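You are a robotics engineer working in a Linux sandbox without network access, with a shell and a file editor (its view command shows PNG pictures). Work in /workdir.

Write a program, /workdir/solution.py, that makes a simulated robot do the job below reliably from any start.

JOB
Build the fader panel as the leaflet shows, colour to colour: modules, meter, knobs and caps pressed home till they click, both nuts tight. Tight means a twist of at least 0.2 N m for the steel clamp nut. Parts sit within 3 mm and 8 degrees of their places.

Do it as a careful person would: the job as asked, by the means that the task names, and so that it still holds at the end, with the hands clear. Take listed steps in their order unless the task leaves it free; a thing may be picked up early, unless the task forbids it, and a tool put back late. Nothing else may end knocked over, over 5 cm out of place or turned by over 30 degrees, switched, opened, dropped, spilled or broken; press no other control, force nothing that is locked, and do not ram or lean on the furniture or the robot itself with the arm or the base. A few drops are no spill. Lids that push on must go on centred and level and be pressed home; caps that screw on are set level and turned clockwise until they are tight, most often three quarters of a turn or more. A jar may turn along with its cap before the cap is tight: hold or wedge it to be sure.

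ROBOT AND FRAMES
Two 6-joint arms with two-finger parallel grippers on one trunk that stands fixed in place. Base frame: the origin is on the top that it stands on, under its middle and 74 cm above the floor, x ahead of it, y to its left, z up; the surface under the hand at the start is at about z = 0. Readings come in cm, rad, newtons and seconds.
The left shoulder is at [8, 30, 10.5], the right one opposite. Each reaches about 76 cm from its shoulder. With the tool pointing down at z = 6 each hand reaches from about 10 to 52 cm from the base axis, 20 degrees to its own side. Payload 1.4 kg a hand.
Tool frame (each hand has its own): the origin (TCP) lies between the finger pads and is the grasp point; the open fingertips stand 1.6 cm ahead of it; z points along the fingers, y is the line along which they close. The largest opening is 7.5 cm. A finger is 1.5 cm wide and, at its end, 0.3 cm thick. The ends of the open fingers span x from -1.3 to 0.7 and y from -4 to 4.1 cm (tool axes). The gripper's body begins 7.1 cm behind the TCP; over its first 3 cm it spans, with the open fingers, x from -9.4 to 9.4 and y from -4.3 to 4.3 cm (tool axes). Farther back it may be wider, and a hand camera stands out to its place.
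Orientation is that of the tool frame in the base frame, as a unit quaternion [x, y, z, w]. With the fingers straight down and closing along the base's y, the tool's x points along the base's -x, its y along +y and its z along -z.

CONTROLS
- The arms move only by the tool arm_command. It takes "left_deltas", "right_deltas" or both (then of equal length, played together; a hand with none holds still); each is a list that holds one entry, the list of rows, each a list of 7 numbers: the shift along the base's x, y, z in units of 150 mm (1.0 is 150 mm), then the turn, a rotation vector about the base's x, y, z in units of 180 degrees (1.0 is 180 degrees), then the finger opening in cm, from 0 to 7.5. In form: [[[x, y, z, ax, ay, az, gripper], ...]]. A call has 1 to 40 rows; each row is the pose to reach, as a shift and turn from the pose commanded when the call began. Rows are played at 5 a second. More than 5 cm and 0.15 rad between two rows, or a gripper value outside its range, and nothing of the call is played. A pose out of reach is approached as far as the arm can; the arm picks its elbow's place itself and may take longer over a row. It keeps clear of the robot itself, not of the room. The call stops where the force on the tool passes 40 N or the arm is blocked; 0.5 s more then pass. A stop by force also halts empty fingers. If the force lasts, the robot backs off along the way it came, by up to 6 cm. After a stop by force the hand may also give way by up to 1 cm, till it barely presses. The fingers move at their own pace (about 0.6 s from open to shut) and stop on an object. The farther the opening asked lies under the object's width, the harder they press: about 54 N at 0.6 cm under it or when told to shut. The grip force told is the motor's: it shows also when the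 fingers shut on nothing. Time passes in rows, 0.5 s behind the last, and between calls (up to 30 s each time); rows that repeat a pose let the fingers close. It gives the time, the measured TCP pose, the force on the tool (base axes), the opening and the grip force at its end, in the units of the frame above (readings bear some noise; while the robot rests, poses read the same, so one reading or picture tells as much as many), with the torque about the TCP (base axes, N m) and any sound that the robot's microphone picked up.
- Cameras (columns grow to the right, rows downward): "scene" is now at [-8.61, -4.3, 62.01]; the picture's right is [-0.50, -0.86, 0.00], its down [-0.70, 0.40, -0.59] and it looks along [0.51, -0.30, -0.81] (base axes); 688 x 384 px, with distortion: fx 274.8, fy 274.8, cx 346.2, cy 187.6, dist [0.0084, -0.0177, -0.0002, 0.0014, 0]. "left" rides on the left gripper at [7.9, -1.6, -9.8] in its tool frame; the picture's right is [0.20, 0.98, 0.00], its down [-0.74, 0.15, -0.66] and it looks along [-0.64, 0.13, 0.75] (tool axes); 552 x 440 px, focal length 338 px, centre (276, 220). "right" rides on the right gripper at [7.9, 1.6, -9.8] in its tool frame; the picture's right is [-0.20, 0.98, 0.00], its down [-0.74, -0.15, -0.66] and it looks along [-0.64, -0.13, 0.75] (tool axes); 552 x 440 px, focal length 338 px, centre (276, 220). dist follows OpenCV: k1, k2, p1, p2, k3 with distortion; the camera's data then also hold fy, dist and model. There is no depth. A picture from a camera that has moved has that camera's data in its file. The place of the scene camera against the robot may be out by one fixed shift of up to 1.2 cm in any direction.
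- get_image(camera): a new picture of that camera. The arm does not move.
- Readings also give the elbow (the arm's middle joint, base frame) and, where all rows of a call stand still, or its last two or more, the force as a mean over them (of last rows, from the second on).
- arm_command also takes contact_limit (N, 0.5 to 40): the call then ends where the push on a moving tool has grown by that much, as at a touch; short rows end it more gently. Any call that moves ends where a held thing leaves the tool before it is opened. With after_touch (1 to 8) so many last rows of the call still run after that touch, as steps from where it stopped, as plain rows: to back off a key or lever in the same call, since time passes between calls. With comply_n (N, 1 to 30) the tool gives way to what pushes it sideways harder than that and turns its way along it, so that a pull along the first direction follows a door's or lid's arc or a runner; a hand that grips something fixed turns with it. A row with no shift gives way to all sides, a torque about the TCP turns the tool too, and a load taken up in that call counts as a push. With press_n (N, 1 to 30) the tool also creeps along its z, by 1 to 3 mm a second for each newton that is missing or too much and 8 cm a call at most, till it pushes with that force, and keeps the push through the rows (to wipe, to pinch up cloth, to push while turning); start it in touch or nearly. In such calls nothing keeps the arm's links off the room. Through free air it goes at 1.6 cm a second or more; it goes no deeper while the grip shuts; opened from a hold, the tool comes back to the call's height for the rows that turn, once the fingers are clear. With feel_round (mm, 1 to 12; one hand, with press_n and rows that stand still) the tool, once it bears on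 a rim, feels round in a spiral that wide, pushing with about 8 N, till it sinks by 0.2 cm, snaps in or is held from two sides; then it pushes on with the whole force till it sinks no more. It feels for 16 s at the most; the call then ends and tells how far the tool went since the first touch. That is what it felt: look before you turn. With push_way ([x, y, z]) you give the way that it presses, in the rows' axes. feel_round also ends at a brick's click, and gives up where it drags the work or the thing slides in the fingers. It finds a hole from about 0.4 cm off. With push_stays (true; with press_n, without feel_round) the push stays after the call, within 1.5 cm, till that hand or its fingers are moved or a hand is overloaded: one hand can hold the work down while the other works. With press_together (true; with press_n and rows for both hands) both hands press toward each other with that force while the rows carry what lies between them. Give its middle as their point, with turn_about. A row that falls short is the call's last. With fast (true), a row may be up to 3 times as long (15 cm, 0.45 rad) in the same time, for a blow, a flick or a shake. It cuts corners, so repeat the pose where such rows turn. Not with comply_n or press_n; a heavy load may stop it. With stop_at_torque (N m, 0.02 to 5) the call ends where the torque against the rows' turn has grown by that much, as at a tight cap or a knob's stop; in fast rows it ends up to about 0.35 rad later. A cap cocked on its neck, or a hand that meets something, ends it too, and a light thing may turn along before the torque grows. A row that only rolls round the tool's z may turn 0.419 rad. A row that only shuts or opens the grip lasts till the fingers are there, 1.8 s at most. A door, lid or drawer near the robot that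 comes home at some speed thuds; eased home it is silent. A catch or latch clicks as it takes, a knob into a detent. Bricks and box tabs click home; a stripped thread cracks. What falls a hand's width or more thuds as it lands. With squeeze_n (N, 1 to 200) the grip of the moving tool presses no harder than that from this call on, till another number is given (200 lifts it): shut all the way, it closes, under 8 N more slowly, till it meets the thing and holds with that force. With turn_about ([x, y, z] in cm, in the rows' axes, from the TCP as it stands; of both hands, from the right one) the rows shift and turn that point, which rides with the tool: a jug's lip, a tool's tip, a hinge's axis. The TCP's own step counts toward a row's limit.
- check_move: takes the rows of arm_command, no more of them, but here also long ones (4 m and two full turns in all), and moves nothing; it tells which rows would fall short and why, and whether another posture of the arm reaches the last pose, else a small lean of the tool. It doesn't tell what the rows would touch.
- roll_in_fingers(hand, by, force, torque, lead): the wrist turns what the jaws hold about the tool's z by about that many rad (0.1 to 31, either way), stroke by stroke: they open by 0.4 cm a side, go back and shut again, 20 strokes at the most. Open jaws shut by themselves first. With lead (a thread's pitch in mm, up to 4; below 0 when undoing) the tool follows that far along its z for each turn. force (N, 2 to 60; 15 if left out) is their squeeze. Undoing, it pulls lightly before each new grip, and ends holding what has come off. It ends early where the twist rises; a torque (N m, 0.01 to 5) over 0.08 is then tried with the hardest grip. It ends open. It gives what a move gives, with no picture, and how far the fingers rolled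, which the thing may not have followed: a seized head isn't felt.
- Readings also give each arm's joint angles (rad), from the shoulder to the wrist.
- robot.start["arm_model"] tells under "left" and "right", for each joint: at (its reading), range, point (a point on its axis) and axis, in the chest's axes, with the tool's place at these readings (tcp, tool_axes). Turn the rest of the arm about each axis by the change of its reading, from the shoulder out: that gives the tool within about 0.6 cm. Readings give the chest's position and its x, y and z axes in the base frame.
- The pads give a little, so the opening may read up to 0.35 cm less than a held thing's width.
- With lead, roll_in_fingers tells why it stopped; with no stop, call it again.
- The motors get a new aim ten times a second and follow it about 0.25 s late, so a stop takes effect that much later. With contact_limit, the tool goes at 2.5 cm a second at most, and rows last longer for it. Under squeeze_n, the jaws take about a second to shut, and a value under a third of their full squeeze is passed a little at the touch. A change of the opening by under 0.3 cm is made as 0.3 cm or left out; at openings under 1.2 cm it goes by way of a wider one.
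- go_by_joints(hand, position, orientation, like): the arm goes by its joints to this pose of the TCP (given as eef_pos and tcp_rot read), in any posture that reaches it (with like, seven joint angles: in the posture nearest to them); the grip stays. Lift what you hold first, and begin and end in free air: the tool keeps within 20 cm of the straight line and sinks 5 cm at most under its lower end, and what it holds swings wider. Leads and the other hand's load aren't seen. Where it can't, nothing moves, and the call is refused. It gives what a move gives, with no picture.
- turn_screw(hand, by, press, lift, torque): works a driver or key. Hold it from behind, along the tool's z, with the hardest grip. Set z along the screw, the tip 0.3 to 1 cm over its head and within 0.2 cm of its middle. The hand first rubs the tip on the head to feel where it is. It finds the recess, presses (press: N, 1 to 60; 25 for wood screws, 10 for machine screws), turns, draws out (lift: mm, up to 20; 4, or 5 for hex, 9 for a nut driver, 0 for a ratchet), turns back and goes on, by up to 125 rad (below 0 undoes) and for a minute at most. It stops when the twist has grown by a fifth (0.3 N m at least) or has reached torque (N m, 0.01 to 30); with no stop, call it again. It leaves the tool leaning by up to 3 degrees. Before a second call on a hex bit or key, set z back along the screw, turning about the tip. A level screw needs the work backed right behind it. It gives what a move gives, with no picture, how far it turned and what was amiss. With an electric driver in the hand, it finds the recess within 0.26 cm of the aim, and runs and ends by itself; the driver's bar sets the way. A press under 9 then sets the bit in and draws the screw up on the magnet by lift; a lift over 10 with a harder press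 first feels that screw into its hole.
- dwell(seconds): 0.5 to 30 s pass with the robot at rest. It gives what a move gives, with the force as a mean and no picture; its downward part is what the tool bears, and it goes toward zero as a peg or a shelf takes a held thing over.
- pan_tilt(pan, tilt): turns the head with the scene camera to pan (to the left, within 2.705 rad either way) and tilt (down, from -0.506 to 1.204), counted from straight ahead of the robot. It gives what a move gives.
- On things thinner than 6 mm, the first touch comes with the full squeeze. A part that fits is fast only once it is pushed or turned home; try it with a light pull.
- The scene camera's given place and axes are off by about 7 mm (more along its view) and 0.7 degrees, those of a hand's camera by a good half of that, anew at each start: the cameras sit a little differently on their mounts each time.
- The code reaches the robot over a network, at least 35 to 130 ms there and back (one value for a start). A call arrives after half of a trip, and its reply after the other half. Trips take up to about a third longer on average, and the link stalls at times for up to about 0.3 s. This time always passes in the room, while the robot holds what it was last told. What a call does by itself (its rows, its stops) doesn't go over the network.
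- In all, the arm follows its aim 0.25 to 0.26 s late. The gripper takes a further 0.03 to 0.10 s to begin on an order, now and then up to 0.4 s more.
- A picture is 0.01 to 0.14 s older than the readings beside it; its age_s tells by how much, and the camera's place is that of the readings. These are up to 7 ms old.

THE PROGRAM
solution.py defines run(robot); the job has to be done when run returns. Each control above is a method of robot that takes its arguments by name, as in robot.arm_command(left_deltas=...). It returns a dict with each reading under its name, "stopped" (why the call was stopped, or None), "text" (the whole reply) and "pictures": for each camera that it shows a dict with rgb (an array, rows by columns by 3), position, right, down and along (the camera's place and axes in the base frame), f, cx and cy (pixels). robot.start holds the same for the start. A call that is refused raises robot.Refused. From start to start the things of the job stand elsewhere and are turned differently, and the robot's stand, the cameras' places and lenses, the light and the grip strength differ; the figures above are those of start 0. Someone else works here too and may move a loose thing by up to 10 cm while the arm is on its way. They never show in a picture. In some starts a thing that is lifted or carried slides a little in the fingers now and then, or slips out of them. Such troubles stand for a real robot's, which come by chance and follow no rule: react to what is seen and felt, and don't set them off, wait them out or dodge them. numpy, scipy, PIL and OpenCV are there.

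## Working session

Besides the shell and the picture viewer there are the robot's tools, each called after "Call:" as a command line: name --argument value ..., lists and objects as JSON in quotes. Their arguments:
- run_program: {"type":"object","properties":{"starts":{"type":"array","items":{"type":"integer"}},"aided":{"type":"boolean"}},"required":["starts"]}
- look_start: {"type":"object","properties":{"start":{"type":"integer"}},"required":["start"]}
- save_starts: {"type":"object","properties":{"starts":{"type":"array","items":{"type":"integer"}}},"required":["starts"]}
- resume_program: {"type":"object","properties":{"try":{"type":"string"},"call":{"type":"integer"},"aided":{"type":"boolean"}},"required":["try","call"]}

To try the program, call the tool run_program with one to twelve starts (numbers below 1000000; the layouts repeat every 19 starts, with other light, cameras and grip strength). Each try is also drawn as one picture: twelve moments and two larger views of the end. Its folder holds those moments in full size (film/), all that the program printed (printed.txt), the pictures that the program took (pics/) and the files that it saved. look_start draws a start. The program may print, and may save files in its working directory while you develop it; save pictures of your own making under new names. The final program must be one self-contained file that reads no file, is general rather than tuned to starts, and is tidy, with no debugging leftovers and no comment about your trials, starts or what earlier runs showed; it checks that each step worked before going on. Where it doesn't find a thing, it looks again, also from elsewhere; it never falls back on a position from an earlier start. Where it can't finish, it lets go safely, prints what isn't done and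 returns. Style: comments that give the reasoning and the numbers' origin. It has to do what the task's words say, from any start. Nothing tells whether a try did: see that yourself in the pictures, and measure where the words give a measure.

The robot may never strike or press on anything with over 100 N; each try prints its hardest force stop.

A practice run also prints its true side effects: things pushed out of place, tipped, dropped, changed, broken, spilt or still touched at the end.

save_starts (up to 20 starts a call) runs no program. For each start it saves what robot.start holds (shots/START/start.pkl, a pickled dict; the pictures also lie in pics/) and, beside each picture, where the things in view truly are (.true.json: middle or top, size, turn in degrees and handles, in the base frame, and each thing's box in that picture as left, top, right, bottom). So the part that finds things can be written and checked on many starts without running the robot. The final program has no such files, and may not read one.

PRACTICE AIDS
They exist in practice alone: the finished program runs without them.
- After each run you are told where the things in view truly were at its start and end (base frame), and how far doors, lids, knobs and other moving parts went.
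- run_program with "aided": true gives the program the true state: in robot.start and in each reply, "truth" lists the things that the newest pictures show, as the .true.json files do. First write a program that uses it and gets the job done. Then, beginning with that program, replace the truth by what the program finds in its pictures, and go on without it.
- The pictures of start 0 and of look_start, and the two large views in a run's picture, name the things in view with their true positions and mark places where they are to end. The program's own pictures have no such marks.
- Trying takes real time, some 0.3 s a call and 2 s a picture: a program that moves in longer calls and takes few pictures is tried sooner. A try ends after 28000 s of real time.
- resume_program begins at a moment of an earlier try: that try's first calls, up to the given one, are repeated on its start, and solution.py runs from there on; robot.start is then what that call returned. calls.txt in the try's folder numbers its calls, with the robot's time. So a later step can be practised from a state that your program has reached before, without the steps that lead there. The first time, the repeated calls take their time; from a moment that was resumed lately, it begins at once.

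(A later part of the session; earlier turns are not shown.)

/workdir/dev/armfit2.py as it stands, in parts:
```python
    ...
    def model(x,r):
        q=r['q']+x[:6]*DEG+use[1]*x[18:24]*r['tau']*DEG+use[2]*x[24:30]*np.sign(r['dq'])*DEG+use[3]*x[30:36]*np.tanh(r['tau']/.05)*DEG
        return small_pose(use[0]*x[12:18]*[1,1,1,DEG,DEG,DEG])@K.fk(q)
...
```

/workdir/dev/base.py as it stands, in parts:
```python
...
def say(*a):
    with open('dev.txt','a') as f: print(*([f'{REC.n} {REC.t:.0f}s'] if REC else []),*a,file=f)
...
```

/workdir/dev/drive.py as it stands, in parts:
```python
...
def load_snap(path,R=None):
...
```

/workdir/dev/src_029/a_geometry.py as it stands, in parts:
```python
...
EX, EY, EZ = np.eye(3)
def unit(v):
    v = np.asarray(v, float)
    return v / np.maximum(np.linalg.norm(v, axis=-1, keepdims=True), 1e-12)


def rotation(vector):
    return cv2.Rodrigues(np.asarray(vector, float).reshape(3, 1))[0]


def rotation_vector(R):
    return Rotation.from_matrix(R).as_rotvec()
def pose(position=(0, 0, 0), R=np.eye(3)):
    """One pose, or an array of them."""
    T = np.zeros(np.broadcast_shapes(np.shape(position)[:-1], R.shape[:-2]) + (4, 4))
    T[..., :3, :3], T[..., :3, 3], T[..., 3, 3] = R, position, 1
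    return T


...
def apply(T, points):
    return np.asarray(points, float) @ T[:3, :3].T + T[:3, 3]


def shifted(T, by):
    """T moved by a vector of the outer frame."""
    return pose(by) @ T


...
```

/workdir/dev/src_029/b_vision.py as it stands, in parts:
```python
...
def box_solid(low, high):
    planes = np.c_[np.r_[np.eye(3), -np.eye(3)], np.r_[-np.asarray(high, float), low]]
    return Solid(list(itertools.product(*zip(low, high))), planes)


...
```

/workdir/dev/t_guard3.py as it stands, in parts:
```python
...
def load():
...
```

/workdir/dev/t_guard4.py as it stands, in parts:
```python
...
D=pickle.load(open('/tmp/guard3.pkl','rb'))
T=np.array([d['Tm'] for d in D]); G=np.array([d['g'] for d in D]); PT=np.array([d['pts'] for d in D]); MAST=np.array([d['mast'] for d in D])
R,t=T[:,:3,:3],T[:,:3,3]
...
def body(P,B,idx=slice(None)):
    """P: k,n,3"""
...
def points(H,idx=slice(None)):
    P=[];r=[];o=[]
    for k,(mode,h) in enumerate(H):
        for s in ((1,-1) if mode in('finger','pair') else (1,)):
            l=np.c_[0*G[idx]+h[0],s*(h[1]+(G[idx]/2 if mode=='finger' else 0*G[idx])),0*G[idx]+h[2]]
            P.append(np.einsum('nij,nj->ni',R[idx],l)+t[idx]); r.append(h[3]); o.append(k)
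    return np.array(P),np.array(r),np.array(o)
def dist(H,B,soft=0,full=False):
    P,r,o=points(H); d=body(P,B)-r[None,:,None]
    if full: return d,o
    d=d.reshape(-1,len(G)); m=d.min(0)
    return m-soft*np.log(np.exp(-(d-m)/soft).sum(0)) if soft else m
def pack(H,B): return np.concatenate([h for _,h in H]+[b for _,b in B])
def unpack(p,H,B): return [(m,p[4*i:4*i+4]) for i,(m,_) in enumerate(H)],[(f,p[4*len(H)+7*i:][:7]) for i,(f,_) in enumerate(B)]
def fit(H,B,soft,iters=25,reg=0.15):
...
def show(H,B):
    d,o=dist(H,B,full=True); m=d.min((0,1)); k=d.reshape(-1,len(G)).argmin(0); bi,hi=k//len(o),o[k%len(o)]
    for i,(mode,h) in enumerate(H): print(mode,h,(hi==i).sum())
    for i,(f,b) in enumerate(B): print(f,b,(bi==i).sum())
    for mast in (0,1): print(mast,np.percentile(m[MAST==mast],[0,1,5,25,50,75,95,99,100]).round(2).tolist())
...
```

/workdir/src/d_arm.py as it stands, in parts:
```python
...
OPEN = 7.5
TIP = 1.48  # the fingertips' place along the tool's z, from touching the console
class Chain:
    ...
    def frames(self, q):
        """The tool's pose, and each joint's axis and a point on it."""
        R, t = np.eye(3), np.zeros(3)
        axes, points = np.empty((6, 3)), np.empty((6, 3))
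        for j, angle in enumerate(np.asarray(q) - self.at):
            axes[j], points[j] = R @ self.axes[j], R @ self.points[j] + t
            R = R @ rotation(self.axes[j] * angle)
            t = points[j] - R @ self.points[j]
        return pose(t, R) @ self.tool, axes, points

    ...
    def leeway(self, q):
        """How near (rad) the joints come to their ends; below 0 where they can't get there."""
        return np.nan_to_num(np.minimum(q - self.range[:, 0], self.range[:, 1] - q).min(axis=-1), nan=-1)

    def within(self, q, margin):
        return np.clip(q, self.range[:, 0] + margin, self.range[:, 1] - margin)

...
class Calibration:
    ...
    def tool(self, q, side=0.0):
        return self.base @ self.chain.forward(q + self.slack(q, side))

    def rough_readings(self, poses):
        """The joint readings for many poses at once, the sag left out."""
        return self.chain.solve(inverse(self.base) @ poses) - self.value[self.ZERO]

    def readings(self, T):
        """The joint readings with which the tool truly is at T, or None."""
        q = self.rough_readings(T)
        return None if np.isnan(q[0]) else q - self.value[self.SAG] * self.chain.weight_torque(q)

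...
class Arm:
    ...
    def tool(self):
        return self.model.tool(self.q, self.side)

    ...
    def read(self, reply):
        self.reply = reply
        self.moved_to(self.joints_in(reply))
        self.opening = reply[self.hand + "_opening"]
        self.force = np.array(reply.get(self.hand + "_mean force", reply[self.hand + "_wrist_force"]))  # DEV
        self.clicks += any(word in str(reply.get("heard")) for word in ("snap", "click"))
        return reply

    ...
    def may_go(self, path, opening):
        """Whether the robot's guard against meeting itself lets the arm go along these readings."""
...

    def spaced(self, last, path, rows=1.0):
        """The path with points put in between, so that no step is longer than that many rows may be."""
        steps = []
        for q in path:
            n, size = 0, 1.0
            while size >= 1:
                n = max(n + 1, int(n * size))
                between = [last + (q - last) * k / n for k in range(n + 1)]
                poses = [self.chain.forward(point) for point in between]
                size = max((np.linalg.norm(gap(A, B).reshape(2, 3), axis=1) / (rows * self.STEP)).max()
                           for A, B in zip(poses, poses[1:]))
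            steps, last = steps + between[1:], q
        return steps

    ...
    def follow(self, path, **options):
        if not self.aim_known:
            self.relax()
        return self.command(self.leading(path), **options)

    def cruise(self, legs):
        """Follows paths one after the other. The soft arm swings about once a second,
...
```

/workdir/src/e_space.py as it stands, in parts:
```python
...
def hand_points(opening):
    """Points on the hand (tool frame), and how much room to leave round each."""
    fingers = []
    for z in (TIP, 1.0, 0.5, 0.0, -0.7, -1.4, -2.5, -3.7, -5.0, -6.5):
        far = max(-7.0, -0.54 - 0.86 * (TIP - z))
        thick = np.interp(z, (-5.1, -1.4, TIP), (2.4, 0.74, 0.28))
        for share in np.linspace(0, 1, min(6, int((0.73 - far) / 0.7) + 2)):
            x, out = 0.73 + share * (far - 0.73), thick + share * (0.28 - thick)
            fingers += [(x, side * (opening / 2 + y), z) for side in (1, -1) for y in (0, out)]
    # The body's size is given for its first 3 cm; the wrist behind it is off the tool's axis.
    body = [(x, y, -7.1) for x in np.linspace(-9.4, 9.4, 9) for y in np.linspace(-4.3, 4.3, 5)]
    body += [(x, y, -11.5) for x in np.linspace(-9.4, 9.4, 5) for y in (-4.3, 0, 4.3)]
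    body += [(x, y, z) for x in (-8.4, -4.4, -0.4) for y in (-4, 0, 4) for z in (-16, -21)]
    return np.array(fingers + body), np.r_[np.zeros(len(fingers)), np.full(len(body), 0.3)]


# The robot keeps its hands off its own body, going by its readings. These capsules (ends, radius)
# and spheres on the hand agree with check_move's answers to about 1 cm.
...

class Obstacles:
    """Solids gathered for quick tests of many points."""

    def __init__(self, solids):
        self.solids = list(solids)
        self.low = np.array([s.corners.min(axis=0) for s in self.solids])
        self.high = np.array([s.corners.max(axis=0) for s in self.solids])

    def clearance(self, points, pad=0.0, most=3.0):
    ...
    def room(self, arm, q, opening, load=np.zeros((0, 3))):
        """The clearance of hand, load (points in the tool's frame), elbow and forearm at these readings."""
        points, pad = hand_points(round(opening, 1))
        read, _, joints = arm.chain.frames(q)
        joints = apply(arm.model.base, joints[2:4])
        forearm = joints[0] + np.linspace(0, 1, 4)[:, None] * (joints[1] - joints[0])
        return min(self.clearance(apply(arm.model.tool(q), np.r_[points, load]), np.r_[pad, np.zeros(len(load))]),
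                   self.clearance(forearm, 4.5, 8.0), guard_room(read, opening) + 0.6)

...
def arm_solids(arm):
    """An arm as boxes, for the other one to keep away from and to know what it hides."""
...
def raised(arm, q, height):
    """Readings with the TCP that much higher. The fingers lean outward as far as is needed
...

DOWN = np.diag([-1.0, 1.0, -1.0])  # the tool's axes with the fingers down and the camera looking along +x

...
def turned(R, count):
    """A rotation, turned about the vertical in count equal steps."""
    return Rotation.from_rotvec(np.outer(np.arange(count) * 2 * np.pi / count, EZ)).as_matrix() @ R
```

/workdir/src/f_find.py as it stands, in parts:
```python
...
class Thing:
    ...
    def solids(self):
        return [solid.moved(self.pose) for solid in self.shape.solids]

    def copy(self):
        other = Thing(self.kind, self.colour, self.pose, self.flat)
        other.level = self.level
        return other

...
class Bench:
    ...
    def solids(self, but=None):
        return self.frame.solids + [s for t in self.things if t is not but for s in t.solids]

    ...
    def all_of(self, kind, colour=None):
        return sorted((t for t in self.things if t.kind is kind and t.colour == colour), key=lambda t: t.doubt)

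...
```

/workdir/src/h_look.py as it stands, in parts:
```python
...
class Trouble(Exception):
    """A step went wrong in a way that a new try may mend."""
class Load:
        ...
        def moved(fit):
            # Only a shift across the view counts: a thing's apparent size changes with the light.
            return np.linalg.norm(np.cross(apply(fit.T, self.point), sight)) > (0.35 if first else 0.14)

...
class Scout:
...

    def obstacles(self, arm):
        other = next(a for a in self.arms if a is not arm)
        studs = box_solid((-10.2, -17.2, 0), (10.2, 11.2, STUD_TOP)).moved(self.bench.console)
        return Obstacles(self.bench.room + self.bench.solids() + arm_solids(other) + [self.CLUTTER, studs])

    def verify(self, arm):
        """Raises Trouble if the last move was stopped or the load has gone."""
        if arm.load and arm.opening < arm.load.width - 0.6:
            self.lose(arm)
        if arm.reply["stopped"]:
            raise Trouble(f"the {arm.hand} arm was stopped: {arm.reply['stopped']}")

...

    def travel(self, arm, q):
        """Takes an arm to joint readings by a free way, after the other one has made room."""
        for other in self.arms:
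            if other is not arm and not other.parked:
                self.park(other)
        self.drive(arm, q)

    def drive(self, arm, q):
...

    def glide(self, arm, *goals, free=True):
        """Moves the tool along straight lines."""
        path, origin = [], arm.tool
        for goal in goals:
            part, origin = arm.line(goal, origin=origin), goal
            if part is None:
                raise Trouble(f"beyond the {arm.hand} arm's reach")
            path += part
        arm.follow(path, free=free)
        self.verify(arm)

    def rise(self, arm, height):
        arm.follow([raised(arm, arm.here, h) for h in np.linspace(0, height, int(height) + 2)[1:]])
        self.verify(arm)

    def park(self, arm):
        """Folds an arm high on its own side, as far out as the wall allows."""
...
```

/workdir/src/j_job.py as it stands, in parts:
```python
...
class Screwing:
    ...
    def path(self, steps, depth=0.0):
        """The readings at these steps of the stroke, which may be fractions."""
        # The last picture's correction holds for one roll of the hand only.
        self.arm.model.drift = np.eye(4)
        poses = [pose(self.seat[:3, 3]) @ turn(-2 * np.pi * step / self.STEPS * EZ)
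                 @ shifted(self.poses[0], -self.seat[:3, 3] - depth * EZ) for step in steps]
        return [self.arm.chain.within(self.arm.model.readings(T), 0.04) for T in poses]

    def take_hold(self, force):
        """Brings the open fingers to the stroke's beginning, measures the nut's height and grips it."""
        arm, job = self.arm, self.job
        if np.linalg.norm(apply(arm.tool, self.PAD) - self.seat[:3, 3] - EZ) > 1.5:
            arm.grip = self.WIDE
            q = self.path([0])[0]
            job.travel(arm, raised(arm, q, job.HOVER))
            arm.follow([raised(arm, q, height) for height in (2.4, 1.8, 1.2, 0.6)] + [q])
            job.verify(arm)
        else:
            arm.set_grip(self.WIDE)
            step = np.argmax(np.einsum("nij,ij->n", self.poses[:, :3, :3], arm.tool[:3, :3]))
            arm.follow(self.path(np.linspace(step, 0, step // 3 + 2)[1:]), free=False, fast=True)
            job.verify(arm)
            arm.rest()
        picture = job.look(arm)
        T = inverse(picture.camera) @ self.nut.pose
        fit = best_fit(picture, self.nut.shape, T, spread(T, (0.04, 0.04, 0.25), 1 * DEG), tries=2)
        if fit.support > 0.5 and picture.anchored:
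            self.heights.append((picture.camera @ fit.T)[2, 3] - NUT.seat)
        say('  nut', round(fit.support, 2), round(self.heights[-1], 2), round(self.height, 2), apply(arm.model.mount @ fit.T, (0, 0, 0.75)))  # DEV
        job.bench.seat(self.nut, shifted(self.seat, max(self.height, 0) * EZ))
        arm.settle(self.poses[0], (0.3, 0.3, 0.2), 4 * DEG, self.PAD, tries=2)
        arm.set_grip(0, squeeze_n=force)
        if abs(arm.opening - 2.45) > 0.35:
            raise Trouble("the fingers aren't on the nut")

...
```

```bash
cd /workdir && cat > dev/t_guard5.py <<'E'
from t_guard4 import *
H,B=pickle.load(open('/tmp/gfit.pkl','rb')); a=lambda *v: np.array(v,float)
B[1]=('mast',a(0,0,0,0.01,0.01,70,2.0)); B.append(('mast',a(0,0,7,.5,.5,2,3)))
H=[h for i,h in enumerate(H) if i not in (8,14)]
H,B=fit(H,B,.1,12)
rng=np.random.default_rng(0)
loss=lambda r:(2*0.09*(np.sqrt(1+r*r/0.09)-1)).sum()
for rnd in range(7):
    r=dist(H,B,.1); best=None
    for _ in range(500):
        mode=rng.choice(['finger','pair','one']); v=a(rng.uniform(-10,10),rng.uniform(-1,5),rng.uniform(-16,1.5),0)
        if mode=='finger': v[:3]=rng.uniform((-7,0,-7),(1,2,1.5))
        d=body(points([(mode,v)])[0],B).min((0,1))
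        for rad in np.percentile(d,[1,3,6]):
            if 0<rad<4.5:
                l=loss(np.minimum(r,d-rad))
                if best is None or l<best[0]: best=(l,mode,np.r_[v[:3],rad])
    H.append((str(best[1]),best[2])); H,B=fit(H,B,.1,8); print(rnd,best,loss(dist(H,B,.1)),flush=True)
H,B=fit(H,B,.04,15); show(H,B); pickle.dump((H,B),open('/tmp/gfit2.pkl','wb'))
r=dist(H,B); d,o=dist(H,B,full=True); k=d.reshape(-1,len(G)).argmin(0)
np.set_printoptions(precision=2)
for i in np.r_[np.argsort(r)[:8],np.argsort(r)[-10:]]: print(round(r[i],1),D[i]['hand'],MAST[i],G[i],D[i]['q'],T[i,:3,3],'body',k[i]//len(o),'hand',o[k[i]%len(o)],D[i]['s'])
E
cd dev && time python3 t_guard5.py
```

```text
0 (np.float64(285.6880340215519), np.str_('finger'), array([-1.5,  0.3,  0.1,  0.2])) 282.2727461633065
1 (np.float64(279.2937152651348), np.str_('finger'), array([-3.9,  0.8, -3.4,  0.8])) 275.8119673739247
2 (np.float64(273.8541220275849), np.str_('finger'), array([-3.1,  1.2, -7. ,  1.4])) 272.5492732141097
3 (np.float64(271.97177886260454), np.str_('finger'), array([-2.2,  0.6, -3.7,  1. ])) 271.19999581884315
4 (np.float64(269.22847623601285), np.str_('one'), array([  7.2,   3. , -11.3,   0.5])) 269.3894572598822
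5 (np.float64(268.40622698845914), np.str_('one'), array([  7.6,   0.7, -11.5,   0.6])) 268.47438386613004
6 (np.float64(267.6916650044663), np.str_('finger'), array([ 0.6,  0.8, -1.7,  0.1])) 266.09252652466034
finger [0.3 0.2 0.4 0.3] 968
finger [ 0.2  1.1 -3.6  0.7] 372
finger [-0.2  1.6 -6.3  1.1] 544
finger [-2.7  0.  -2.   1.1] 112
finger [-6.6  0.3 -6.3  2.4] 402
pair [-10.1   5.2  -8.2   0.5] 56
pair [-0.6  3.4 -8.   0.9] 76
pair [-11.7   1.  -11.9   0.5] 26
one [ 8.1  2.3 -8.2  0.8] 520
one [  9.7   1.7 -10.    0.3] 259
one [  9.1   4.  -13.3   0.2] 38
one [  7.3  -0.2 -14.5   1.2] 30
one [ -5.6   0.7 -12.7   3.3] 11
finger [-1.5  0.3  0.2  0.3] 206
finger [-3.9  0.8 -3.4  0.8] 154
finger [-3.1  1.2 -7.   1.4] 119
finger [-2.2  0.6 -3.7  1. ] 61
one [  7.2   3.  -11.3   0.5] 34
one [  7.6   0.7 -11.5   0.5] 46
finger [ 0.6  0.8 -1.7  0.1] 101
mast [ 0.7  0.  -0.6 -0.1  0.3  4.4  4.6] 608
mast [-0.4 -0.   0.   1.6  0.7 70.  -0.6] 215
foot [0.8 0.2 0.  0.7 8.2 5.  2.7] 1023
sh [ 0.4  0.2 10.5  1.4 -0.   0.2  5.2] 1890
up [-0.8  0.4 13.6  0.2  0.3 12.4  3.7] 151
mast [1.2 0.  7.  0.3 1.2 2.  1.7] 248
0 [-2.61, -1.07, -0.45, -0.13, 0.0, 0.13, 0.45, 0.67, 1.03]
1 [-2.23, -1.19, -0.75, -0.19, -0.0, 0.2, 0.61, 1.11, 5.71]
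-2.6 right False 7.5 [-1.38  0.27  2.39  1.2   1.32 -0.69] [  8.68 -36.83   0.97] body 2 hand 0 0.9
-2.5 left False 7.5 [0.74 0.15 2.5  1.13 1.66 0.62] [  9.39 -25.53   0.51] body 2 hand 0 0.4
-2.3 left False 7.5 [1.3  0.31 2.32 1.2  1.73 0.3 ] [  9.74 -21.97   1.44] body 2 hand 0 0.6
-2.3 right False 7.5 [0.97 0.07 2.51 1.12 1.77 0.68] [ 10.06 -25.16   0.59] body 2 hand 0 0.5
-2.2 right True 3.2 [ 1.62  0.03  1.6   1.33  1.48 -1.05] [ 6.72 -0.07 17.  ] body 1 hand 4 0.3
-1.9 right True 7.5 [ 1.57  0.01  1.6   1.3   1.35 -0.55] [ 4.55 -1.18 17.7 ] body 1 hand 4 0.7
-1.9 right True 1.6 [ 1.45  0.28  2.03  1.02  1.59 -0.85] [12.41 -6.46  0.88] body 5 hand 5 0.9
-1.9 right False 7.5 [1.36 0.17 2.4  1.11 1.73 0.32] [  9.01 -21.8    0.73] body 2 hand 0 0.5
1.2 right True 7.5 [ 1.38  0.21  1.98  0.86  1.41 -1.23] [13.56  1.01  2.54] body 5 hand 4 0.5
1.3 right True 7.5 [ 1.44 -0.14  2.22  0.81  1.11 -0.75] [ 4.77 -3.99  6.4 ] body 1 hand 4 0.4
1.3 right True 4.6 [ 1.69 -0.4   2.37  0.59  1.69 -0.68] [ 7.57 -2.99  9.32] body 1 hand 7 0.5
1.3 right True 7.5 [1.46 0.05 1.75 1.27 1.52 1.13] [ 4.45 -1.16 13.22] body 1 hand 17 0.6
1.3 left True 7.5 [1.23 0.02 2.   1.06 1.03 0.43] [ 4.8  -3.61 10.67] body 1 hand 0 0.8
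1.5 right True 7.5 [1.46 0.04 1.62 1.47 1.54 1.26] [ 4.17 -2.77 16.75] body 1 hand 17 0.4
1.5 right True 7.5 [ 1.3  -0.12  2.07  0.94  1.16  0.36] [ 4.92 -3.45 10.96] body 1 hand 0 0.8
1.5 right True 7.5 [ 1.2  -0.12  2.17  0.88  0.92  0.33] [ 4.   -4.08 10.57] body 1 hand 13 0.5
1.8 right True 7.5 [ 1.53 -0.05  1.84  1.3   1.82  1.42] [ 6.92 -3.67 12.84] body 1 hand 17 0.8
5.7 right True 7.5 [ 1.5   0.74  1.33  1.1   1.83 -1.2 ] [17.24 11.19  1.02] body 0 hand 4 0.8
real	1m6.295s
user	1m5.452s
sys	0m0.783s
```

```bash
cd /workdir/dev && cat > t_guard6.py <<'E'
from t_guard4 import *
import t_guard4
a=lambda *v: np.array(v,float)
def seg(A,B):
    A,B=A[:,:2],B[:,:2]; t=np.clip(-(A*(B-A)).sum(1)/((B-A)**2).sum(1),0,1); return np.linalg.norm(A+t[:,None]*(B-A),axis=1)
for name,i,j in (('upper',1,2),('fore',2,3),('j4-5',3,4),('j5-6',4,5)):
    d=seg(PT[:,i],PT[:,j]); k=np.argsort(d)[:6]; print(name,d[k].round(1), [round(float(x),1) for x in dist(*pickle.load(open('/tmp/gfit2.pkl','rb')))[k]])
H=[('finger',a(*v)) for v in [(.3,.2,.6,.3),(-1.2,.3,.3,.4),(.3,.7,-1.7,.4),(.2,1.1,-3.6,.7),(-.2,1.6,-6.3,1.1),(-2.7,0.2,-2,1.1),(-3.5,.8,-3.8,1),(-3.1,1.2,-7,1.4),(-6.6,.3,-6.3,2.4)]]
H+=[('pair',a(-10.1,5.2,-8.2,.5)),('pair',a(-.6,3.4,-8,.9))]
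H+=[('one',a(*v)) for v in [(-9,0,-11.5,2.5),(8.1,2.3,-8.2,.8),(9.7,1.7,-10,.3),(7.5,1.7,-11.5,1.5),(7.5,1.5,-14,2),(-5,0,-13,3.3)]]
B=[('mast',a(0,0,0,0,0,4.4,5)),('mast',a(0,0,0,0,0,70,2.3)),('foot',a(0,0,0,1.5,8.2,5,2.7)),('sh',a(.4,0,10.5,1.4,0,.2,5.2)),('up',a(-.8,0,13.6,.2,.3,12.4,3.7))]
# pin what symmetry fixes
pins=np.zeros(4*len(H)+7*len(B),bool); o=4*len(H)
for i,cs in enumerate([(0,1,2,3,4),(0,1,2,3,4,5),(1,2),(1,4,5),(1,3,4)]):
    for c in cs: pins[o+7*i+c]=True
p=pack(H,B)
for i,c in ((3,5),(4,3),(4,4)): p[o+7*i+c]=0
def res(x,soft):
    q=p.copy(); q[~pins]=x; return np.r_[dist(*unpack(q,H,B),soft),0.25*(x-p[~pins])]
x=p[~pins]
for soft in (.15,.05): x=least_squares(res,x,args=(soft,),loss='soft_l1',f_scale=.3,max_nfev=14,diff_step=None).x
p[~pins]=x; H,B=unpack(p.round(1),H,B); show(H,B); pickle.dump((H,B),open('/tmp/gfit3.pkl','wb'))
E
time python3 t_guard6.py
```

```text
upper [12.6 12.9 13.  13.2 13.3 14. ] [5.7, -0.1, -0.4, -0.6, 0.2, 0.4]
fore [0.9 1.7 1.9 2.1 2.8 2.9] [-0.9, 0.8, 0.7, -0.0, 0.1, 0.1]
j4-5 [0.9 1.6 1.7 1.7 2.1 2.5] [-0.9, -1.2, 0.1, -0.4, -0.0, 0.5]
j5-6 [1.6 1.7 1.7 2.1 2.5 2.5] [-1.2, 0.1, -0.4, -0.0, -0.9, 0.5]
finger [ 0.3  0.4  2.6 -0.6] 243
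finger [-1.6  0.5  0.6  0.2] 175
finger [0.4 0.3 0.1 0.6] 802
finger [ 0.1  1.1 -3.9  1.1] 493
finger [-0.1  1.9 -6.4  1.1] 462
finger [-2.7  0.3 -1.7  1. ] 134
finger [-4.1  0.5 -3.6  1.4] 206
finger [-3.5  2.6 -6.9  0.5] 161
finger [-6.9  0.5 -6.3  2.4] 314
pair [-11.2   6.6 -10.    0.9] 68
pair [-0.3  4.  -8.1  0.6] 80
one [-11.1   1.8 -11.5   1.1] 25
one [ 8.2  2.1 -8.   1. ] 501
one [10.5  1.4 -8.9 -0.4] 170
one [  8.4   1.8 -11.1   1.7] 241
one [  3.9   0.9 -13.2   2.3] 37
one [ -6.    0.6 -10.4   3.6] 23
mast [0.  0.  0.  0.  0.  4.  5.2] 815
mast [ 0.   0.   0.   0.   0.  70.   0.3] 261
foot [ 1.5  0.   0.  -0.   8.3  5.   2.3] 994
sh [ 0.5  0.  10.6  1.5  0.   0.   4.7] 1900
up [-2.6  0.  13.9  0.   0.  12.1  5.4] 165
0 [-2.59, -0.99, -0.42, -0.12, 0.03, 0.18, 0.48, 0.74, 1.4]
1 [-2.4, -1.34, -0.8, -0.22, -0.02, 0.21, 0.73, 1.4, 5.06]
real	1m53.242s
user	1m45.225s
sys	0m7.523s
```

```bash
cd /workdir
sed -n 120,150p src/d_arm.py; grep -n "guard_room\|may_go\|raised(\|\.grip\b" src/*.py | cut -c1-170
```

```text
        """True joint angles less their readings."""
        v = self.value
        return v[self.ZERO] + v[self.SAG] * self.chain.weight_torque(q) - v[self.LASH] * side

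    @property
    def base(self):
        return self.drift @ small_pose(self.value[self.FOOT])

    def tool(self, q, side=0.0):
        return self.base @ self.chain.forward(q + self.slack(q, side))

    def rough_readings(self, poses):
        """The joint readings for many poses at once, the sag left out."""
        return self.chain.solve(inverse(self.base) @ poses) - self.value[self.ZERO]

    def readings(self, T):
        """The joint readings with which the tool truly is at T, or None."""
        q = self.rough_readings(T)
        return None if np.isnan(q[0]) else q - self.value[self.SAG] * self.chain.weight_torque(q)

    def expect(self, state, place):
        """A thing's pose in the camera, its change with each parameter, and its scatter.

        A state of None stands for a thing that is at that place in the tool's frame.
        """
        if state is None:
            J = np.c_[np.zeros((6, 24)), -np.eye(6)]
            return inverse(self.mount) @ place, J, spread(inverse(self.mount), 0.06, 0.25 * DEG)
        q, side = state
        back = inverse(self.tool(q, side) @ self.mount)
        joints = -adjoint(back @ self.base) @ self.chain.jacobian(q + self.slack(q, side), np.zeros(3))
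src/d_arm.py:197:        self.grip, self.parked, self.load = OPEN, False, None
src/d_arm.py:249:                                               self.grip].tolist() for aim in aims]]}
src/d_arm.py:251:    def may_go(self, path, opening):
src/d_arm.py:253:        grip, self.grip = self.grip, opening
src/d_arm.py:255:        self.grip = grip
src/d_arm.py:391:        self.grip = float(np.clip(opening, 0, OPEN))
src/e_space.py:54:def guard_room(T, opening):
src/e_space.py:91:                   self.clearance(forearm, 4.5, 8.0), guard_room(read, opening) + 0.6)
src/e_space.py:109:def raised(arm, q, height):
src/e_space.py:128:        return obstacles.room(arm, q, max(arm.opening, arm.grip), load)
src/e_space.py:136:        return [raised(arm, q, h) for h in range(3, height + 1, 3)]
src/g_grasp.py:80:        room = guard_room(self.poses, 3.0)
src/g_grasp.py:108:        if guard_room(arm.chain.forward(q), opening) > 3:
src/g_grasp.py:111:        above = raised(arm, q, 3)
src/g_grasp.py:112:        return self.questions < 80 and arm.may_go([above, q, q + np.sign(q - above) * arm.DRAG], opening)
src/g_grasp.py:195:                         + np.where(guard_room(tools[-1], 4.0) > 3, 0, np.inf))
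src/h_look.py:160:        arm.follow([raised(arm, arm.here, h) for h in np.linspace(0, height, int(height) + 2)[1:]])
src/h_look.py:265:            arm.grip = (OPEN, 5, 3, 1.8, OPEN)[done]
src/h_look.py:306:            arm.grip = OPEN
src/h_look.py:348:                arm.grip = OPEN
src/i_hands.py:28:            q = raised(move.arm, move.arm.model.readings(move.pick), self.LOOK) if q is None else q
src/i_hands.py:40:            arm.grip = move.opening
src/i_hands.py:50:        arm.grip = move.opening
src/i_hands.py:92:            self.travel(arm, raised(arm, arm.model.readings(found[1]), self.HOVER))
src/i_hands.py:104:        self.travel(arm, raised(arm, arm.model.readings(goal), self.HOVER))
src/j_job.py:103:        self.travel(arm, raised(arm, arm.model.readings(brim @ inverse(load.hold)), 1.6))
src/j_job.py:197:            arm.grip = self.WIDE
src/j_job.py:199:            job.travel(arm, raised(arm, q, job.HOVER))
src/j_job.py:200:            arm.follow([raised(arm, q, height) for height in (2.4, 1.8, 1.2, 0.6)] + [q])
```

```bash
cd /workdir && cp -r src dev/src_034 && python3 - <<'E'
import re
def sub(path,old,new,count=1):
    s=open(path).read(); assert s.count(old)>=1,(path,old); open(path,'w').write(s.replace(old,new) if count==0 else s.replace(old,new,count))
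sub('src/a_geometry.py','''def rotation(vector):
    return cv2.Rodrigues(np.asarray(vector, float).reshape(3, 1))[0]
''','''def rotation(vector):
    """The matrix of a rotation vector, or of each of many."""
    vector = np.asarray(vector, float)
    return cv2.Rodrigues(vector.reshape(3, 1))[0] if vector.ndim == 1 else Rotation.from_rotvec(vector).as_matrix()
''')
sub('src/d_arm.py','''        """The tool's pose, and each joint's axis and a point on it."""
        R, t = np.eye(3), np.zeros(3)
        axes, points = np.empty((6, 3)), np.empty((6, 3))
        for j, angle in enumerate(np.asarray(q) - self.at):
            axes[j], points[j] = R @ self.axes[j], R @ self.points[j] + t
            R = R @ rotation(self.axes[j] * angle)
''','''        """The tool's pose, and each joint's axis and a point on it; q may be an array of readings."""
        R, t = np.eye(3), np.zeros(3)
        axes, points = np.empty((2, 6, *np.shape(q)[:-1], 3))
        for j, angle in enumerate((np.asarray(q) - self.at).T):
            axes[j], points[j] = R @ self.axes[j], R @ self.points[j] + t
            R = R @ rotation(np.multiply.outer(angle, self.axes[j]))
''')
s=open('src/d_arm.py').read(); a=s.index('    def may_go('); b=s.index('    def spaced('); open('src/d_arm.py','w').write(s[:a]+s[b:])
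s=open('src/e_space.py').read(); a=s.index('# The robot keeps its hands off'); b=s.index('class Obstacles')
s=s[:a]+'''# The robot keeps a hand off its own body, going by its readings. These spheres on the right hand
# (x, y, z, radius) and the capsules in guard_room match check_move's answers to about 0.5 cm.
FINGER_SPHERES = np.array([(0.3, 0.4, 2.6, 0), (-1.6, 0.5, 0.6, 0.8), (0.4, 0.3, 0.1, 1.2), (0.1, 1.1, -3.9, 1.7),
                           (-0.1, 1.9, -6.4, 1.7), (-2.7, 0.3, -1.7, 1.6), (-4.1, 0.5, -3.6, 2.0),
                           (-3.5, 2.6, -6.9, 1.1), (-6.9, 0.5, -6.3, 3.0)])  # y counts from the pad
HAND_SPHERES = np.array([(-11.2, 6.6, -10, 1.5), (-11.2, -6.6, -10, 1.5), (-0.3, 4, -8.1, 1.2), (-0.3, -4, -8.1, 1.2),
                         (-11.1, 1.8, -11.5, 1.7), (8.2, 2.1, -8, 1.6), (10.5, 1.4, -8.9, 0.2), (8.4, 1.8, -11.1, 2.3),
                         (3.9, 0.9, -13.2, 2.9), (-6, 0.6, -10.4, 4.2)])


def guard_room(chain, q, opening):
    """How far the hand is from where that guard stops it, at these readings or at each of many."""
    T, axes, (foot, shoulder, elbow, *_) = chain.frames(np.nan_to_num(q))
    finger = FINGER_SPHERES + (0, opening / 2, 0, 0)
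    spheres = np.r_[finger, finger * (1, -1, 1, 1), HAND_SPHERES * (1, -np.sign(chain.foot[1]), 1, 1)]
    centres = np.moveaxis(spheres[:, :3] @ np.swapaxes(T[..., :3, :3], -1, -2) + T[..., None, :3, 3], -2, 0)
    foot, outward, up = foot * (1, 1, 0), unit((shoulder - foot) * (1, 1, 0)), unit(elbow - shoulder)
    # (one end, the way to the other, radius): the mast's drum, the arm's foot plate, shoulder and upper arm
    capsules = [(np.zeros(3), 4 * EZ, 4.6), *((foot + (1.5, -8.3, z), 16.6 * EY, 1.7) for z in (0.5, 2, 3.5, 5)),
                (foot + 10.6 * EZ - outward, 3 * outward, 4.1),
                (shoulder + 1.8 * up - 2.6 * np.cross(np.cross(EZ, outward), up), 24 * up, 4.8)]
    room = np.inf
    for end, along, radius in capsules:
        share = np.clip(((centres - end) * along).sum(-1) / (along * along).sum(-1), 0, 1)
        distance = np.linalg.norm(centres - end - share[..., None] * along, axis=-1)
        room = np.minimum(room, (distance.T - spheres[:, 3]).min(axis=-1) - radius)
    return room


'''+s[b:]
s=s.replace('''        read, _, joints = arm.chain.frames(q)
        joints = apply(arm.model.base, joints[2:4])
''','''        joints = apply(arm.model.base, arm.chain.frames(q)[2][2:4])
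''').replace("guard_room(read, opening) + 0.6)","guard_room(arm.chain, q, opening))")
s=s.replace("        far = max(-7.0, -0.54 - 0.86 * (TIP - z))\n","        far = np.interp(z, (-6.5, -5.0, -3.7, TIP), (-9.2, -8.2, -5.3, -0.54))\n")
open('src/e_space.py','w').write(s)
E
cat > dev/t_guard7.py <<'E'
import sys; sys.path[:0]=['/workdir/dev','/workdir/src']
from j_job import *
import pickle,timeit
D=pickle.load(open('/tmp/guard3.pkl','rb')); _,chs=pickle.load(open('/workdir/runs/035_start2/guard.pkl','rb'))
for hand in ('left','right'):
  for mast in (0,1):
    S=[d for d in D if d['hand']==hand and d['mast']==mast]
    o=np.array([guard_room(chs[hand],d['q'],d['g']) for d in S]); print(hand,mast,np.percentile(o,[0,1,5,25,50,75,95,99,100]).round(2))
    low=np.array([d['T'][2,3]<6 for d in S]); print('   low',np.percentile(o[low],[0,1,5,25,50,75,95,99,100]).round(2))
S=[d for d in D if d['hand']=='right' and d['g']==7.5]; Q=np.array([d['q'] for d in S])
print(np.abs(guard_room(chs['right'],Q,7.5)-[guard_room(chs['right'],q,7.5) for q in Q]).max(), timeit.timeit(lambda:guard_room(chs['right'],Q[0],7.5),number=1000),'ms',timeit.timeit(lambda:guard_room(chs['right'],Q,7.5),number=3)/3,len(Q))
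E
python3 dev/t_guard7.py
```

```text
left 0 [-1.29 -0.83 -0.39 -0.12  0.03  0.18  0.48  0.72  1.09]
   low [-1.29 -0.8  -0.42 -0.11  0.04  0.2   0.48  0.67  0.85]
left 1 [-1.14 -0.86 -0.64 -0.17  0.02  0.48  3.41  5.49  8.3 ]
   low [-0.9  -0.83 -0.66 -0.19 -0.05  0.13  1.05  1.87  2.16]
right 0 [-2.59 -0.92 -0.39 -0.12  0.03  0.19  0.49  0.76  1.42]
   low [-2.59 -0.98 -0.39 -0.1   0.06  0.21  0.5   0.76  1.42]
right 1 [-1.38 -0.96 -0.59 -0.11  0.08  0.64  4.65  7.11  9.6 ]
   low [-1.34 -0.91 -0.49 -0.13  0.02  0.31  1.12  2.53  5.06]
4.263256414560601e-14 0.3512865789962234 ms 0.04591138033720199 2279
```

```bash
cd /workdir && python3 - <<'E'
def sub(path,old,new,count=1):
    s=open(path).read(); assert s.count(old)>=1,(path,old); open(path,'w').write(s.replace(old,new) if count==0 else s.replace(old,new,count))
sub('src/e_space.py','''the mast's drum, the arm's foot plate, shoulder and upper arm
    capsules = [(np.zeros(3), 4 * EZ, 4.6), *((foot + (1.5, -8.3, z), 16.6 * EY, 1.7) for z in (0.5, 2, 3.5, 5)),
''','''the mast and its drum; the arm's foot, shoulder and upper arm
    capsules = [(np.zeros(3), 70 * EZ, 0.3), (np.zeros(3), 4 * EZ, 4.6),
                *((foot + (1.5, -8.3, z), 16.6 * EY, 1.7) for z in (0.5, 2, 3.5, 5)),
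''')
E
python3 dev/t_guard7.py | head -8
cat > /tmp/feas.py <<'E'
import sys; sys.path[:0]=['/workdir/dev','/workdir/src']
from drive import *
job=load_snap('/workdir/runs/034_start23/snap_1062.pkl'); arm=job.arms[1]
obs=job.planner.obstacles([t for t in job.bench.all_of(KNOB,'blue')][0])
base0=arm.model.value[6]
for P in ((12.08,-33.53),(13.14,-23.43)):
 for db in (0,1.2,2.4):
  arm.model.value[6]=base0+db
  for cant in (0,12,24,36):
    best=[]
    Y,Pi,C=np.meshgrid(np.arange(0,360,7.5)*DEG,np.arange(-36,37,6)*DEG,(cant*DEG,-cant*DEG))
    R=rotation(np.outer(Y.ravel(),EZ))@rotation(np.outer(C.ravel(),EX))@rotation(np.outer(-Pi.ravel(),EY))@DOWN
    T=pose(np.array([*P,0.9])-R@np.array([0,0,1.0]),R); Q=arm.model.rough_readings(T)
    g=np.where(arm.chain.leeway(Q)>0.05,guard_room(arm.chain,Q,3.0),-9)
    out=[]
    for lim in (13,25,31,37):
        i=np.argmax(np.where(np.abs(Pi.ravel())<lim*DEG,g,-9)); out.append(f'p<={lim-1}: {g[i]:.1f} (roll {Q[i,5]:.1f} j4 {Q[i,3]:.2f})')
    print(P,'base',round(arm.model.value[6]+0.71,1),'cant',cant,*out,sep=' | ')
E
python3 /tmp/feas.py
```

```text
left 0 [-1.29 -0.83 -0.39 -0.12  0.03  0.18  0.48  0.72  1.09]
   low [-1.29 -0.8  -0.42 -0.11  0.04  0.2   0.48  0.67  0.85]
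left 1 [-2.47 -1.73 -1.17 -0.42 -0.1   0.08  0.56  0.85  1.16]
   low [-1.03 -0.88 -0.73 -0.23 -0.07  0.08  0.38  0.7   0.8 ]
right 0 [-2.59 -0.92 -0.39 -0.12  0.03  0.19  0.49  0.76  1.42]
   low [-2.59 -0.98 -0.39 -0.1   0.06  0.21  0.5   0.76  1.42]
right 1 [-2.99 -1.84 -1.15 -0.38 -0.08  0.12  0.57  1.1   5.06]
   low [-1.44 -1.21 -0.82 -0.22 -0.04  0.13  0.52  0.75  5.06]
(12.08, -33.53) | base | -1.2 | cant | 0 | p<=12: 0.5 (roll 0.3 j4 1.11) | p<=24: 1.2 (roll 0.2 j4 1.16) | p<=30: 1.4 (roll 0.2 j4 1.20) | p<=36: 1.5 (roll 0.1 j4 1.24)
(12.08, -33.53) | base | -1.2 | cant | 12 | p<=12: 1.2 (roll 0.5 j4 1.15) | p<=24: 1.6 (roll -0.6 j4 1.20) | p<=30: 2.0 (roll -0.6 j4 1.22) | p<=36: 2.0 (roll -0.5 j4 1.25)
(12.08, -33.53) | base | -1.2 | cant | 24 | p<=12: 1.6 (roll -0.9 j4 1.23) | p<=24: 2.4 (roll -0.7 j4 1.26) | p<=30: 2.5 (roll -0.6 j4 1.29) | p<=36: 2.6 (roll -0.6 j4 1.32)
(12.08, -33.53) | base | -1.2 | cant | 36 | p<=12: 2.4 (roll -1.0 j4 1.30) | p<=24: 2.8 (roll -0.8 j4 1.32) | p<=30: 3.0 (roll -0.8 j4 1.35) | p<=36: 3.0 (roll -0.8 j4 1.35)
(12.08, -33.53) | base | -0.0 | cant | 0 | p<=12: -0.5 (roll 0.3 j4 1.13) | p<=24: 0.1 (roll 0.2 j4 1.17) | p<=30: 0.3 (roll 0.2 j4 1.20) | p<=36: 0.5 (roll 0.1 j4 1.24)
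(12.08, -33.53) | base | -0.0 | cant | 12 | p<=12: 0.1 (roll 0.4 j4 1.16) | p<=24: 0.7 (roll -0.6 j4 1.20) | p<=30: 0.9 (roll -0.5 j4 1.22) | p<=36: 1.0 (roll -0.5 j4 1.25)
(12.08, -33.53) | base | -0.0 | cant | 24 | p<=12: 0.6 (roll -0.8 j4 1.22) | p<=24: 1.4 (roll -0.7 j4 1.25) | p<=30: 1.4 (roll -0.6 j4 1.27) | p<=36: 1.6 (roll -0.6 j4 1.30)
(12.08, -33.53) | base | -0.0 | cant | 36 | p<=12: 1.4 (roll -1.0 j4 1.29) | p<=24: 1.7 (roll -0.8 j4 1.31) | p<=30: 1.8 (roll -0.8 j4 1.34) | p<=36: 1.8 (roll -0.8 j4 1.34)
(12.08, -33.53) | base | 1.2 | cant | 0 | p<=12: -1.5 (roll 0.3 j4 1.15) | p<=24: -1.0 (roll 0.1 j4 1.17) | p<=30: -0.9 (roll 0.1 j4 1.20) | p<=36: -0.7 (roll 0.1 j4 1.23)
(12.08, -33.53) | base | 1.2 | cant | 12 | p<=12: -1.0 (roll 0.3 j4 1.16) | p<=24: -0.3 (roll -0.6 j4 1.20) | p<=30: -0.1 (roll -0.5 j4 1.22) | p<=36: -0.0 (roll -0.5 j4 1.24)
(12.08, -33.53) | base | 1.2 | cant | 24 | p<=12: -0.2 (roll -0.8 j4 1.22) | p<=24: 0.4 (roll -0.7 j4 1.25) | p<=30: 0.5 (roll -0.6 j4 1.27) | p<=36: 0.5 (roll -0.6 j4 1.27)
(12.08, -33.53) | base | 1.2 | cant | 36 | p<=12: 0.3 (roll -0.9 j4 1.28) | p<=24: 0.6 (roll -0.9 j4 1.31) | p<=30: 0.6 (roll -0.8 j4 1.33) | p<=36: 0.6 (roll -0.8 j4 1.33)
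(13.14, -23.43) | base | -1.2 | cant | 0 | p<=12: 2.4 (roll 0.4 j4 1.09) | p<=24: 3.3 (roll 0.3 j4 1.16) | p<=30: 3.6 (roll 0.3 j4 1.20) | p<=36: 3.6 (roll 0.3 j4 1.20)
(13.14, -23.43) | base | -1.2 | cant | 12 | p<=12: 3.2 (roll 0.5 j4 1.14) | p<=24: 3.8 (roll 0.4 j4 1.21) | p<=30: 3.8 (roll 0.4 j4 1.25) | p<=36: 3.8 (roll 0.4 j4 1.25)
(13.14, -23.43) | base | -1.2 | cant | 24 | p<=12: 3.7 (roll 0.8 j4 1.22) | p<=24: 3.9 (roll 0.6 j4 1.28) | p<=30: 4.0 (roll 0.6 j4 1.32) | p<=36: 4.0 (roll 0.6 j4 1.32)
(13.14, -23.43) | base | -1.2 | cant | 36 | p<=12: 3.9 (roll 0.9 j4 1.32) | p<=24: 4.1 (roll 0.8 j4 1.37) | p<=30: 4.2 (roll 0.8 j4 1.40) | p<=36: 4.2 (roll 0.8 j4 1.40)
(13.14, -23.43) | base | -0.0 | cant | 0 | p<=12: 1.5 (roll 0.3 j4 1.10) | p<=24: 2.4 (roll 0.3 j4 1.15) | p<=30: 2.6 (roll 0.2 j4 1.20) | p<=36: 2.6 (roll 0.2 j4 1.20)
(13.14, -23.43) | base | -0.0 | cant | 12 | p<=12: 2.3 (roll 0.5 j4 1.15) | p<=24: 2.6 (roll 0.5 j4 1.21) | p<=30: 2.7 (roll 0.4 j4 1.24) | p<=36: 2.7 (roll 0.4 j4 1.24)
(13.14, -23.43) | base | -0.0 | cant | 24 | p<=12: 2.5 (roll 0.7 j4 1.22) | p<=24: 2.7 (roll 0.6 j4 1.27) | p<=30: 2.8 (roll 0.6 j4 1.30) | p<=36: 2.8 (roll 0.6 j4 1.30)
(13.14, -23.43) | base | -0.0 | cant | 36 | p<=12: 2.7 (roll 0.9 j4 1.32) | p<=24: 3.0 (roll 0.9 j4 1.36) | p<=30: 3.0 (roll 0.8 j4 1.38) | p<=36: 3.0 (roll 0.8 j4 1.38)
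(13.14, -23.43) | base | 1.2 | cant | 0 | p<=12: 0.7 (roll 0.4 j4 1.11) | p<=24: 1.4 (roll 0.3 j4 1.16) | p<=30: 1.4 (roll 0.2 j4 1.19) | p<=36: 1.4 (roll 0.2 j4 1.19)
(13.14, -23.43) | base | 1.2 | cant | 12 | p<=12: 1.2 (roll 0.6 j4 1.16) | p<=24: 1.4 (roll 0.5 j4 1.20) | p<=30: 1.5 (roll 0.4 j4 1.23) | p<=36: 1.5 (roll 0.4 j4 1.23)
(13.14, -23.43) | base | 1.2 | cant | 24 | p<=12: 1.3 (roll 0.8 j4 1.22) | p<=24: 1.5 (roll 0.7 j4 1.27) | p<=30: 1.6 (roll 0.6 j4 1.29) | p<=36: 1.6 (roll 0.6 j4 1.29)
(13.14, -23.43) | base | 1.2 | cant | 36 | p<=12: 1.6 (roll 1.0 j4 1.31) | p<=24: 1.8 (roll 0.9 j4 1.35) | p<=30: 1.8 (roll 0.8 j4 1.37) | p<=36: 1.8 (roll 0.8 j4 1.37)
```

```bash
cd /workdir && cat > /tmp/ed.py <<'E'
def sub(path,old,new,count=1):
    path='/workdir/src/'+path; s=open(path).read(); assert s.count(old)>=1,(path,old)
    assert count!=1 or s.count(old)==1,('many',path,old)
    open(path,'w').write(s.replace(old,new))
def between(path,a,b,new):
    path='/workdir/src/'+path; s=open(path).read(); i=s.index(a); j=s.index(b,i) if b else len(s); open(path,'w').write(s[:i]+new+s[j:])
E
python3 - <<'E'
import sys; sys.path.insert(0,'/tmp')
from ed import *
between('e_space.py','def raised(','DOWN = np.diag','''def raised(arm, q, height, way=EZ):
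    """Readings with the TCP moved that far up, or along another way. The fingers lean outward
    as far as is needed to keep the wrist off its end and the elbow from stretching."""
    T = shifted(arm.model.tool(q), height * way)
    outward = unit((T[:3, 3] - arm.chain.foot) * (1, 1, 0))
    poses = pose(T[:3, 3], rotation(np.outer(np.arange(0, 50, 0.5) * DEG, np.cross(outward, EZ))) @ T[:3, :3])
    readings = np.nan_to_num(arm.model.rough_readings(poses))
    good = ((readings[:, 3] < arm.chain.range[3, 1] - 0.05) & (readings[:, 2] > min(q[2] - 0.02, 0.5))
            & (np.abs(readings - q).max(axis=1) < 0.7))
    return arm.chain.within(arm.model.readings(poses[np.argmax(good)]), 0.04) if good.any() else q


SLANTS = EZ + rotation(np.outer(np.arange(8) * np.pi / 4, EZ))[:, 0]


def way_out(arm, q, room):
    """Readings that lead up from q in steps of 2 cm, at a slant where that gives more room."""
    path = [q]
    for _ in range(6):
        def merit(step):
            return -np.inf if step is path[-1] else min(room(step), 2.5)

        step = raised(arm, path[-1], 2)
        if merit(step) < 2.2:
            slanted = max((raised(arm, path[-1], 2, way) for way in SLANTS), key=merit)
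            step = slanted if merit(slanted) > merit(step) + 0.3 else step
        path.append(step)
    return path


def plan_way(arm, goal, opening, solids, shunned, least=0):
    """Three paths of readings that lead to the goal (readings): up, across by the joints, and down.

    The fingers end with that opening. The way across also keeps out of the shunned solids.
    Up and down are at least that many steps long. None if no free way is found.
    """
    near, everything = Obstacles(solids), Obstacles(solids + shunned)
    load = arm.load.points if arm.load else np.zeros((0, 3))

    def room(q):
        return everything.room(arm, q, max(arm.opening, opening), load)

    def free(a, b, margin):
        n = int(np.abs(b - a) @ (45, 35, 30, 22, 22, 14) / 2.5) + 1
        order = np.argsort(np.abs(np.arange(n + 1) - n / 2))
        return all(room(a + (b - a) * k / n) >= margin for k in order)

    rise = way_out(arm, arm.here, lambda q: near.room(arm, q, arm.opening, load))
    fall = way_out(arm, goal, lambda q: near.room(arm, q, max(opening, arm.load.width if arm.load else 0), load))
    rooms, random = [[room(q) for q in path] for path in (rise, fall)], np.random.default_rng(least)
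    for margin in (2.0, 1.0, 0.3):
        for up, down in sorted(itertools.product(range(least, 7), repeat=2), key=sum):
            if min(rooms[0][up], rooms[1][down]) < margin:
                continue
            start, end = rise[up], fall[down]
            vias = [arm.chain.within((start + end) / 2 + random.normal(size=6) * (0.3, 0.3, 0.3, 0.2, 0.2, 0.6), 0.05)
                    for _ in range(30 if min(up, down) >= 3 and abs(up - down) in (0, 3) else 0)]
            across = [end] if free(start, end, margin) else next(
                ([via, via, end] for via in vias if free(start, via, margin) and free(via, end, margin)), None)
            if across:
                return rise[1:up + 1], across, fall[:down][::-1]
    return None


''')
sub('e_space.py','''    return Rotation.from_rotvec(np.outer(np.arange(count) * 2 * np.pi / count, EZ)).as_matrix() @ R''','''    return rotation(np.outer(np.arange(count) * 2 * np.pi / count, EZ)) @ R''')
between('h_look.py','    def obstacles(self, arm):','    def verify(','''    def surroundings(self, arm):
        """The solids in an arm's way, and those that it keeps out of on long ways."""
        other = next(a for a in self.arms if a is not arm)
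        studs = box_solid((-10.2, -17.2, 0), (10.2, 11.2, STUD_TOP)).moved(self.bench.console)
        return self.bench.room + self.bench.solids() + arm_solids(other), [self.CLUTTER, studs]

    def obstacles(self, arm):
        return Obstacles(sum(self.surroundings(arm), []))

''')
between('h_look.py','    def travel(self, arm, q):','    def glide(','''    def travel(self, arm, q, opening=None):
        """Takes an arm to joint readings by a free way, after the other one has made room."""
        for other in self.arms:
            if other is not arm and not other.parked:
                self.park(other)
        self.drive(arm, q, arm.grip if opening is None else opening)

    def drive(self, arm, q, opening):
        # A way that was barred is tried again higher up.
        for least in (0, 2, 4):
            legs = plan_way(arm, q, opening, *self.surroundings(arm), least)
            if legs is None:
                raise Trouble(f"no free way for the {arm.hand} arm")
            arm.parked = False
            if opening > arm.opening + 0.3 and legs[0]:
                # Where the hand has to rise first, there may be no room to open it.
                arm.cruise(legs[:1])
                self.verify(arm)
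                legs = legs[1:]
            arm.grip = opening
            arm.cruise(legs)
            self.verify(arm)
            if np.abs(arm.q - q).max() < 0.07:
                return
            say('  fell short', arm.q - q)  # DEV
        raise Trouble(f"the {arm.hand} arm doesn't get there")

''')
sub('h_look.py','''    def rise(self, arm, height):
        arm.follow([raised(arm, arm.here, h) for h in''','''    def rise(self, arm, height, way=EZ):
        arm.follow([raised(arm, arm.here, h, way) for h in''')
sub('h_look.py','        self.drive(arm, q)\n        arm.parked = True','        self.drive(arm, q, arm.grip)\n        arm.parked = True')
sub('h_look.py','''            arm.grip = (OPEN, 5, 3, 1.8, OPEN)[done]
            try:
                self.travel(arm, q)''','''            try:
                self.travel(arm, q, (OPEN, 5, 3, 1.8, OPEN)[done])''')
sub('h_look.py','''            arm.grip = OPEN
            try:
                self.travel(arm, q)''','''            try:
                self.travel(arm, q, OPEN)''')
sub('h_look.py','''                arm.grip = OPEN
                self.travel(arm, q)''','''                self.travel(arm, q, OPEN)''')
sub('j_job.py','''            arm.grip = self.WIDE
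            q = self.path([0])[0]
            job.travel(arm, raised(arm, q, job.HOVER))''','''            q = self.path([0])[0]
            job.travel(arm, raised(arm, q, job.HOVER), self.WIDE)''')
E
grep -n "import re\|re\.\(search\|match\)" src/*.py src/HEAD.txt
```

```text
src/a_geometry.py:4:import re
```

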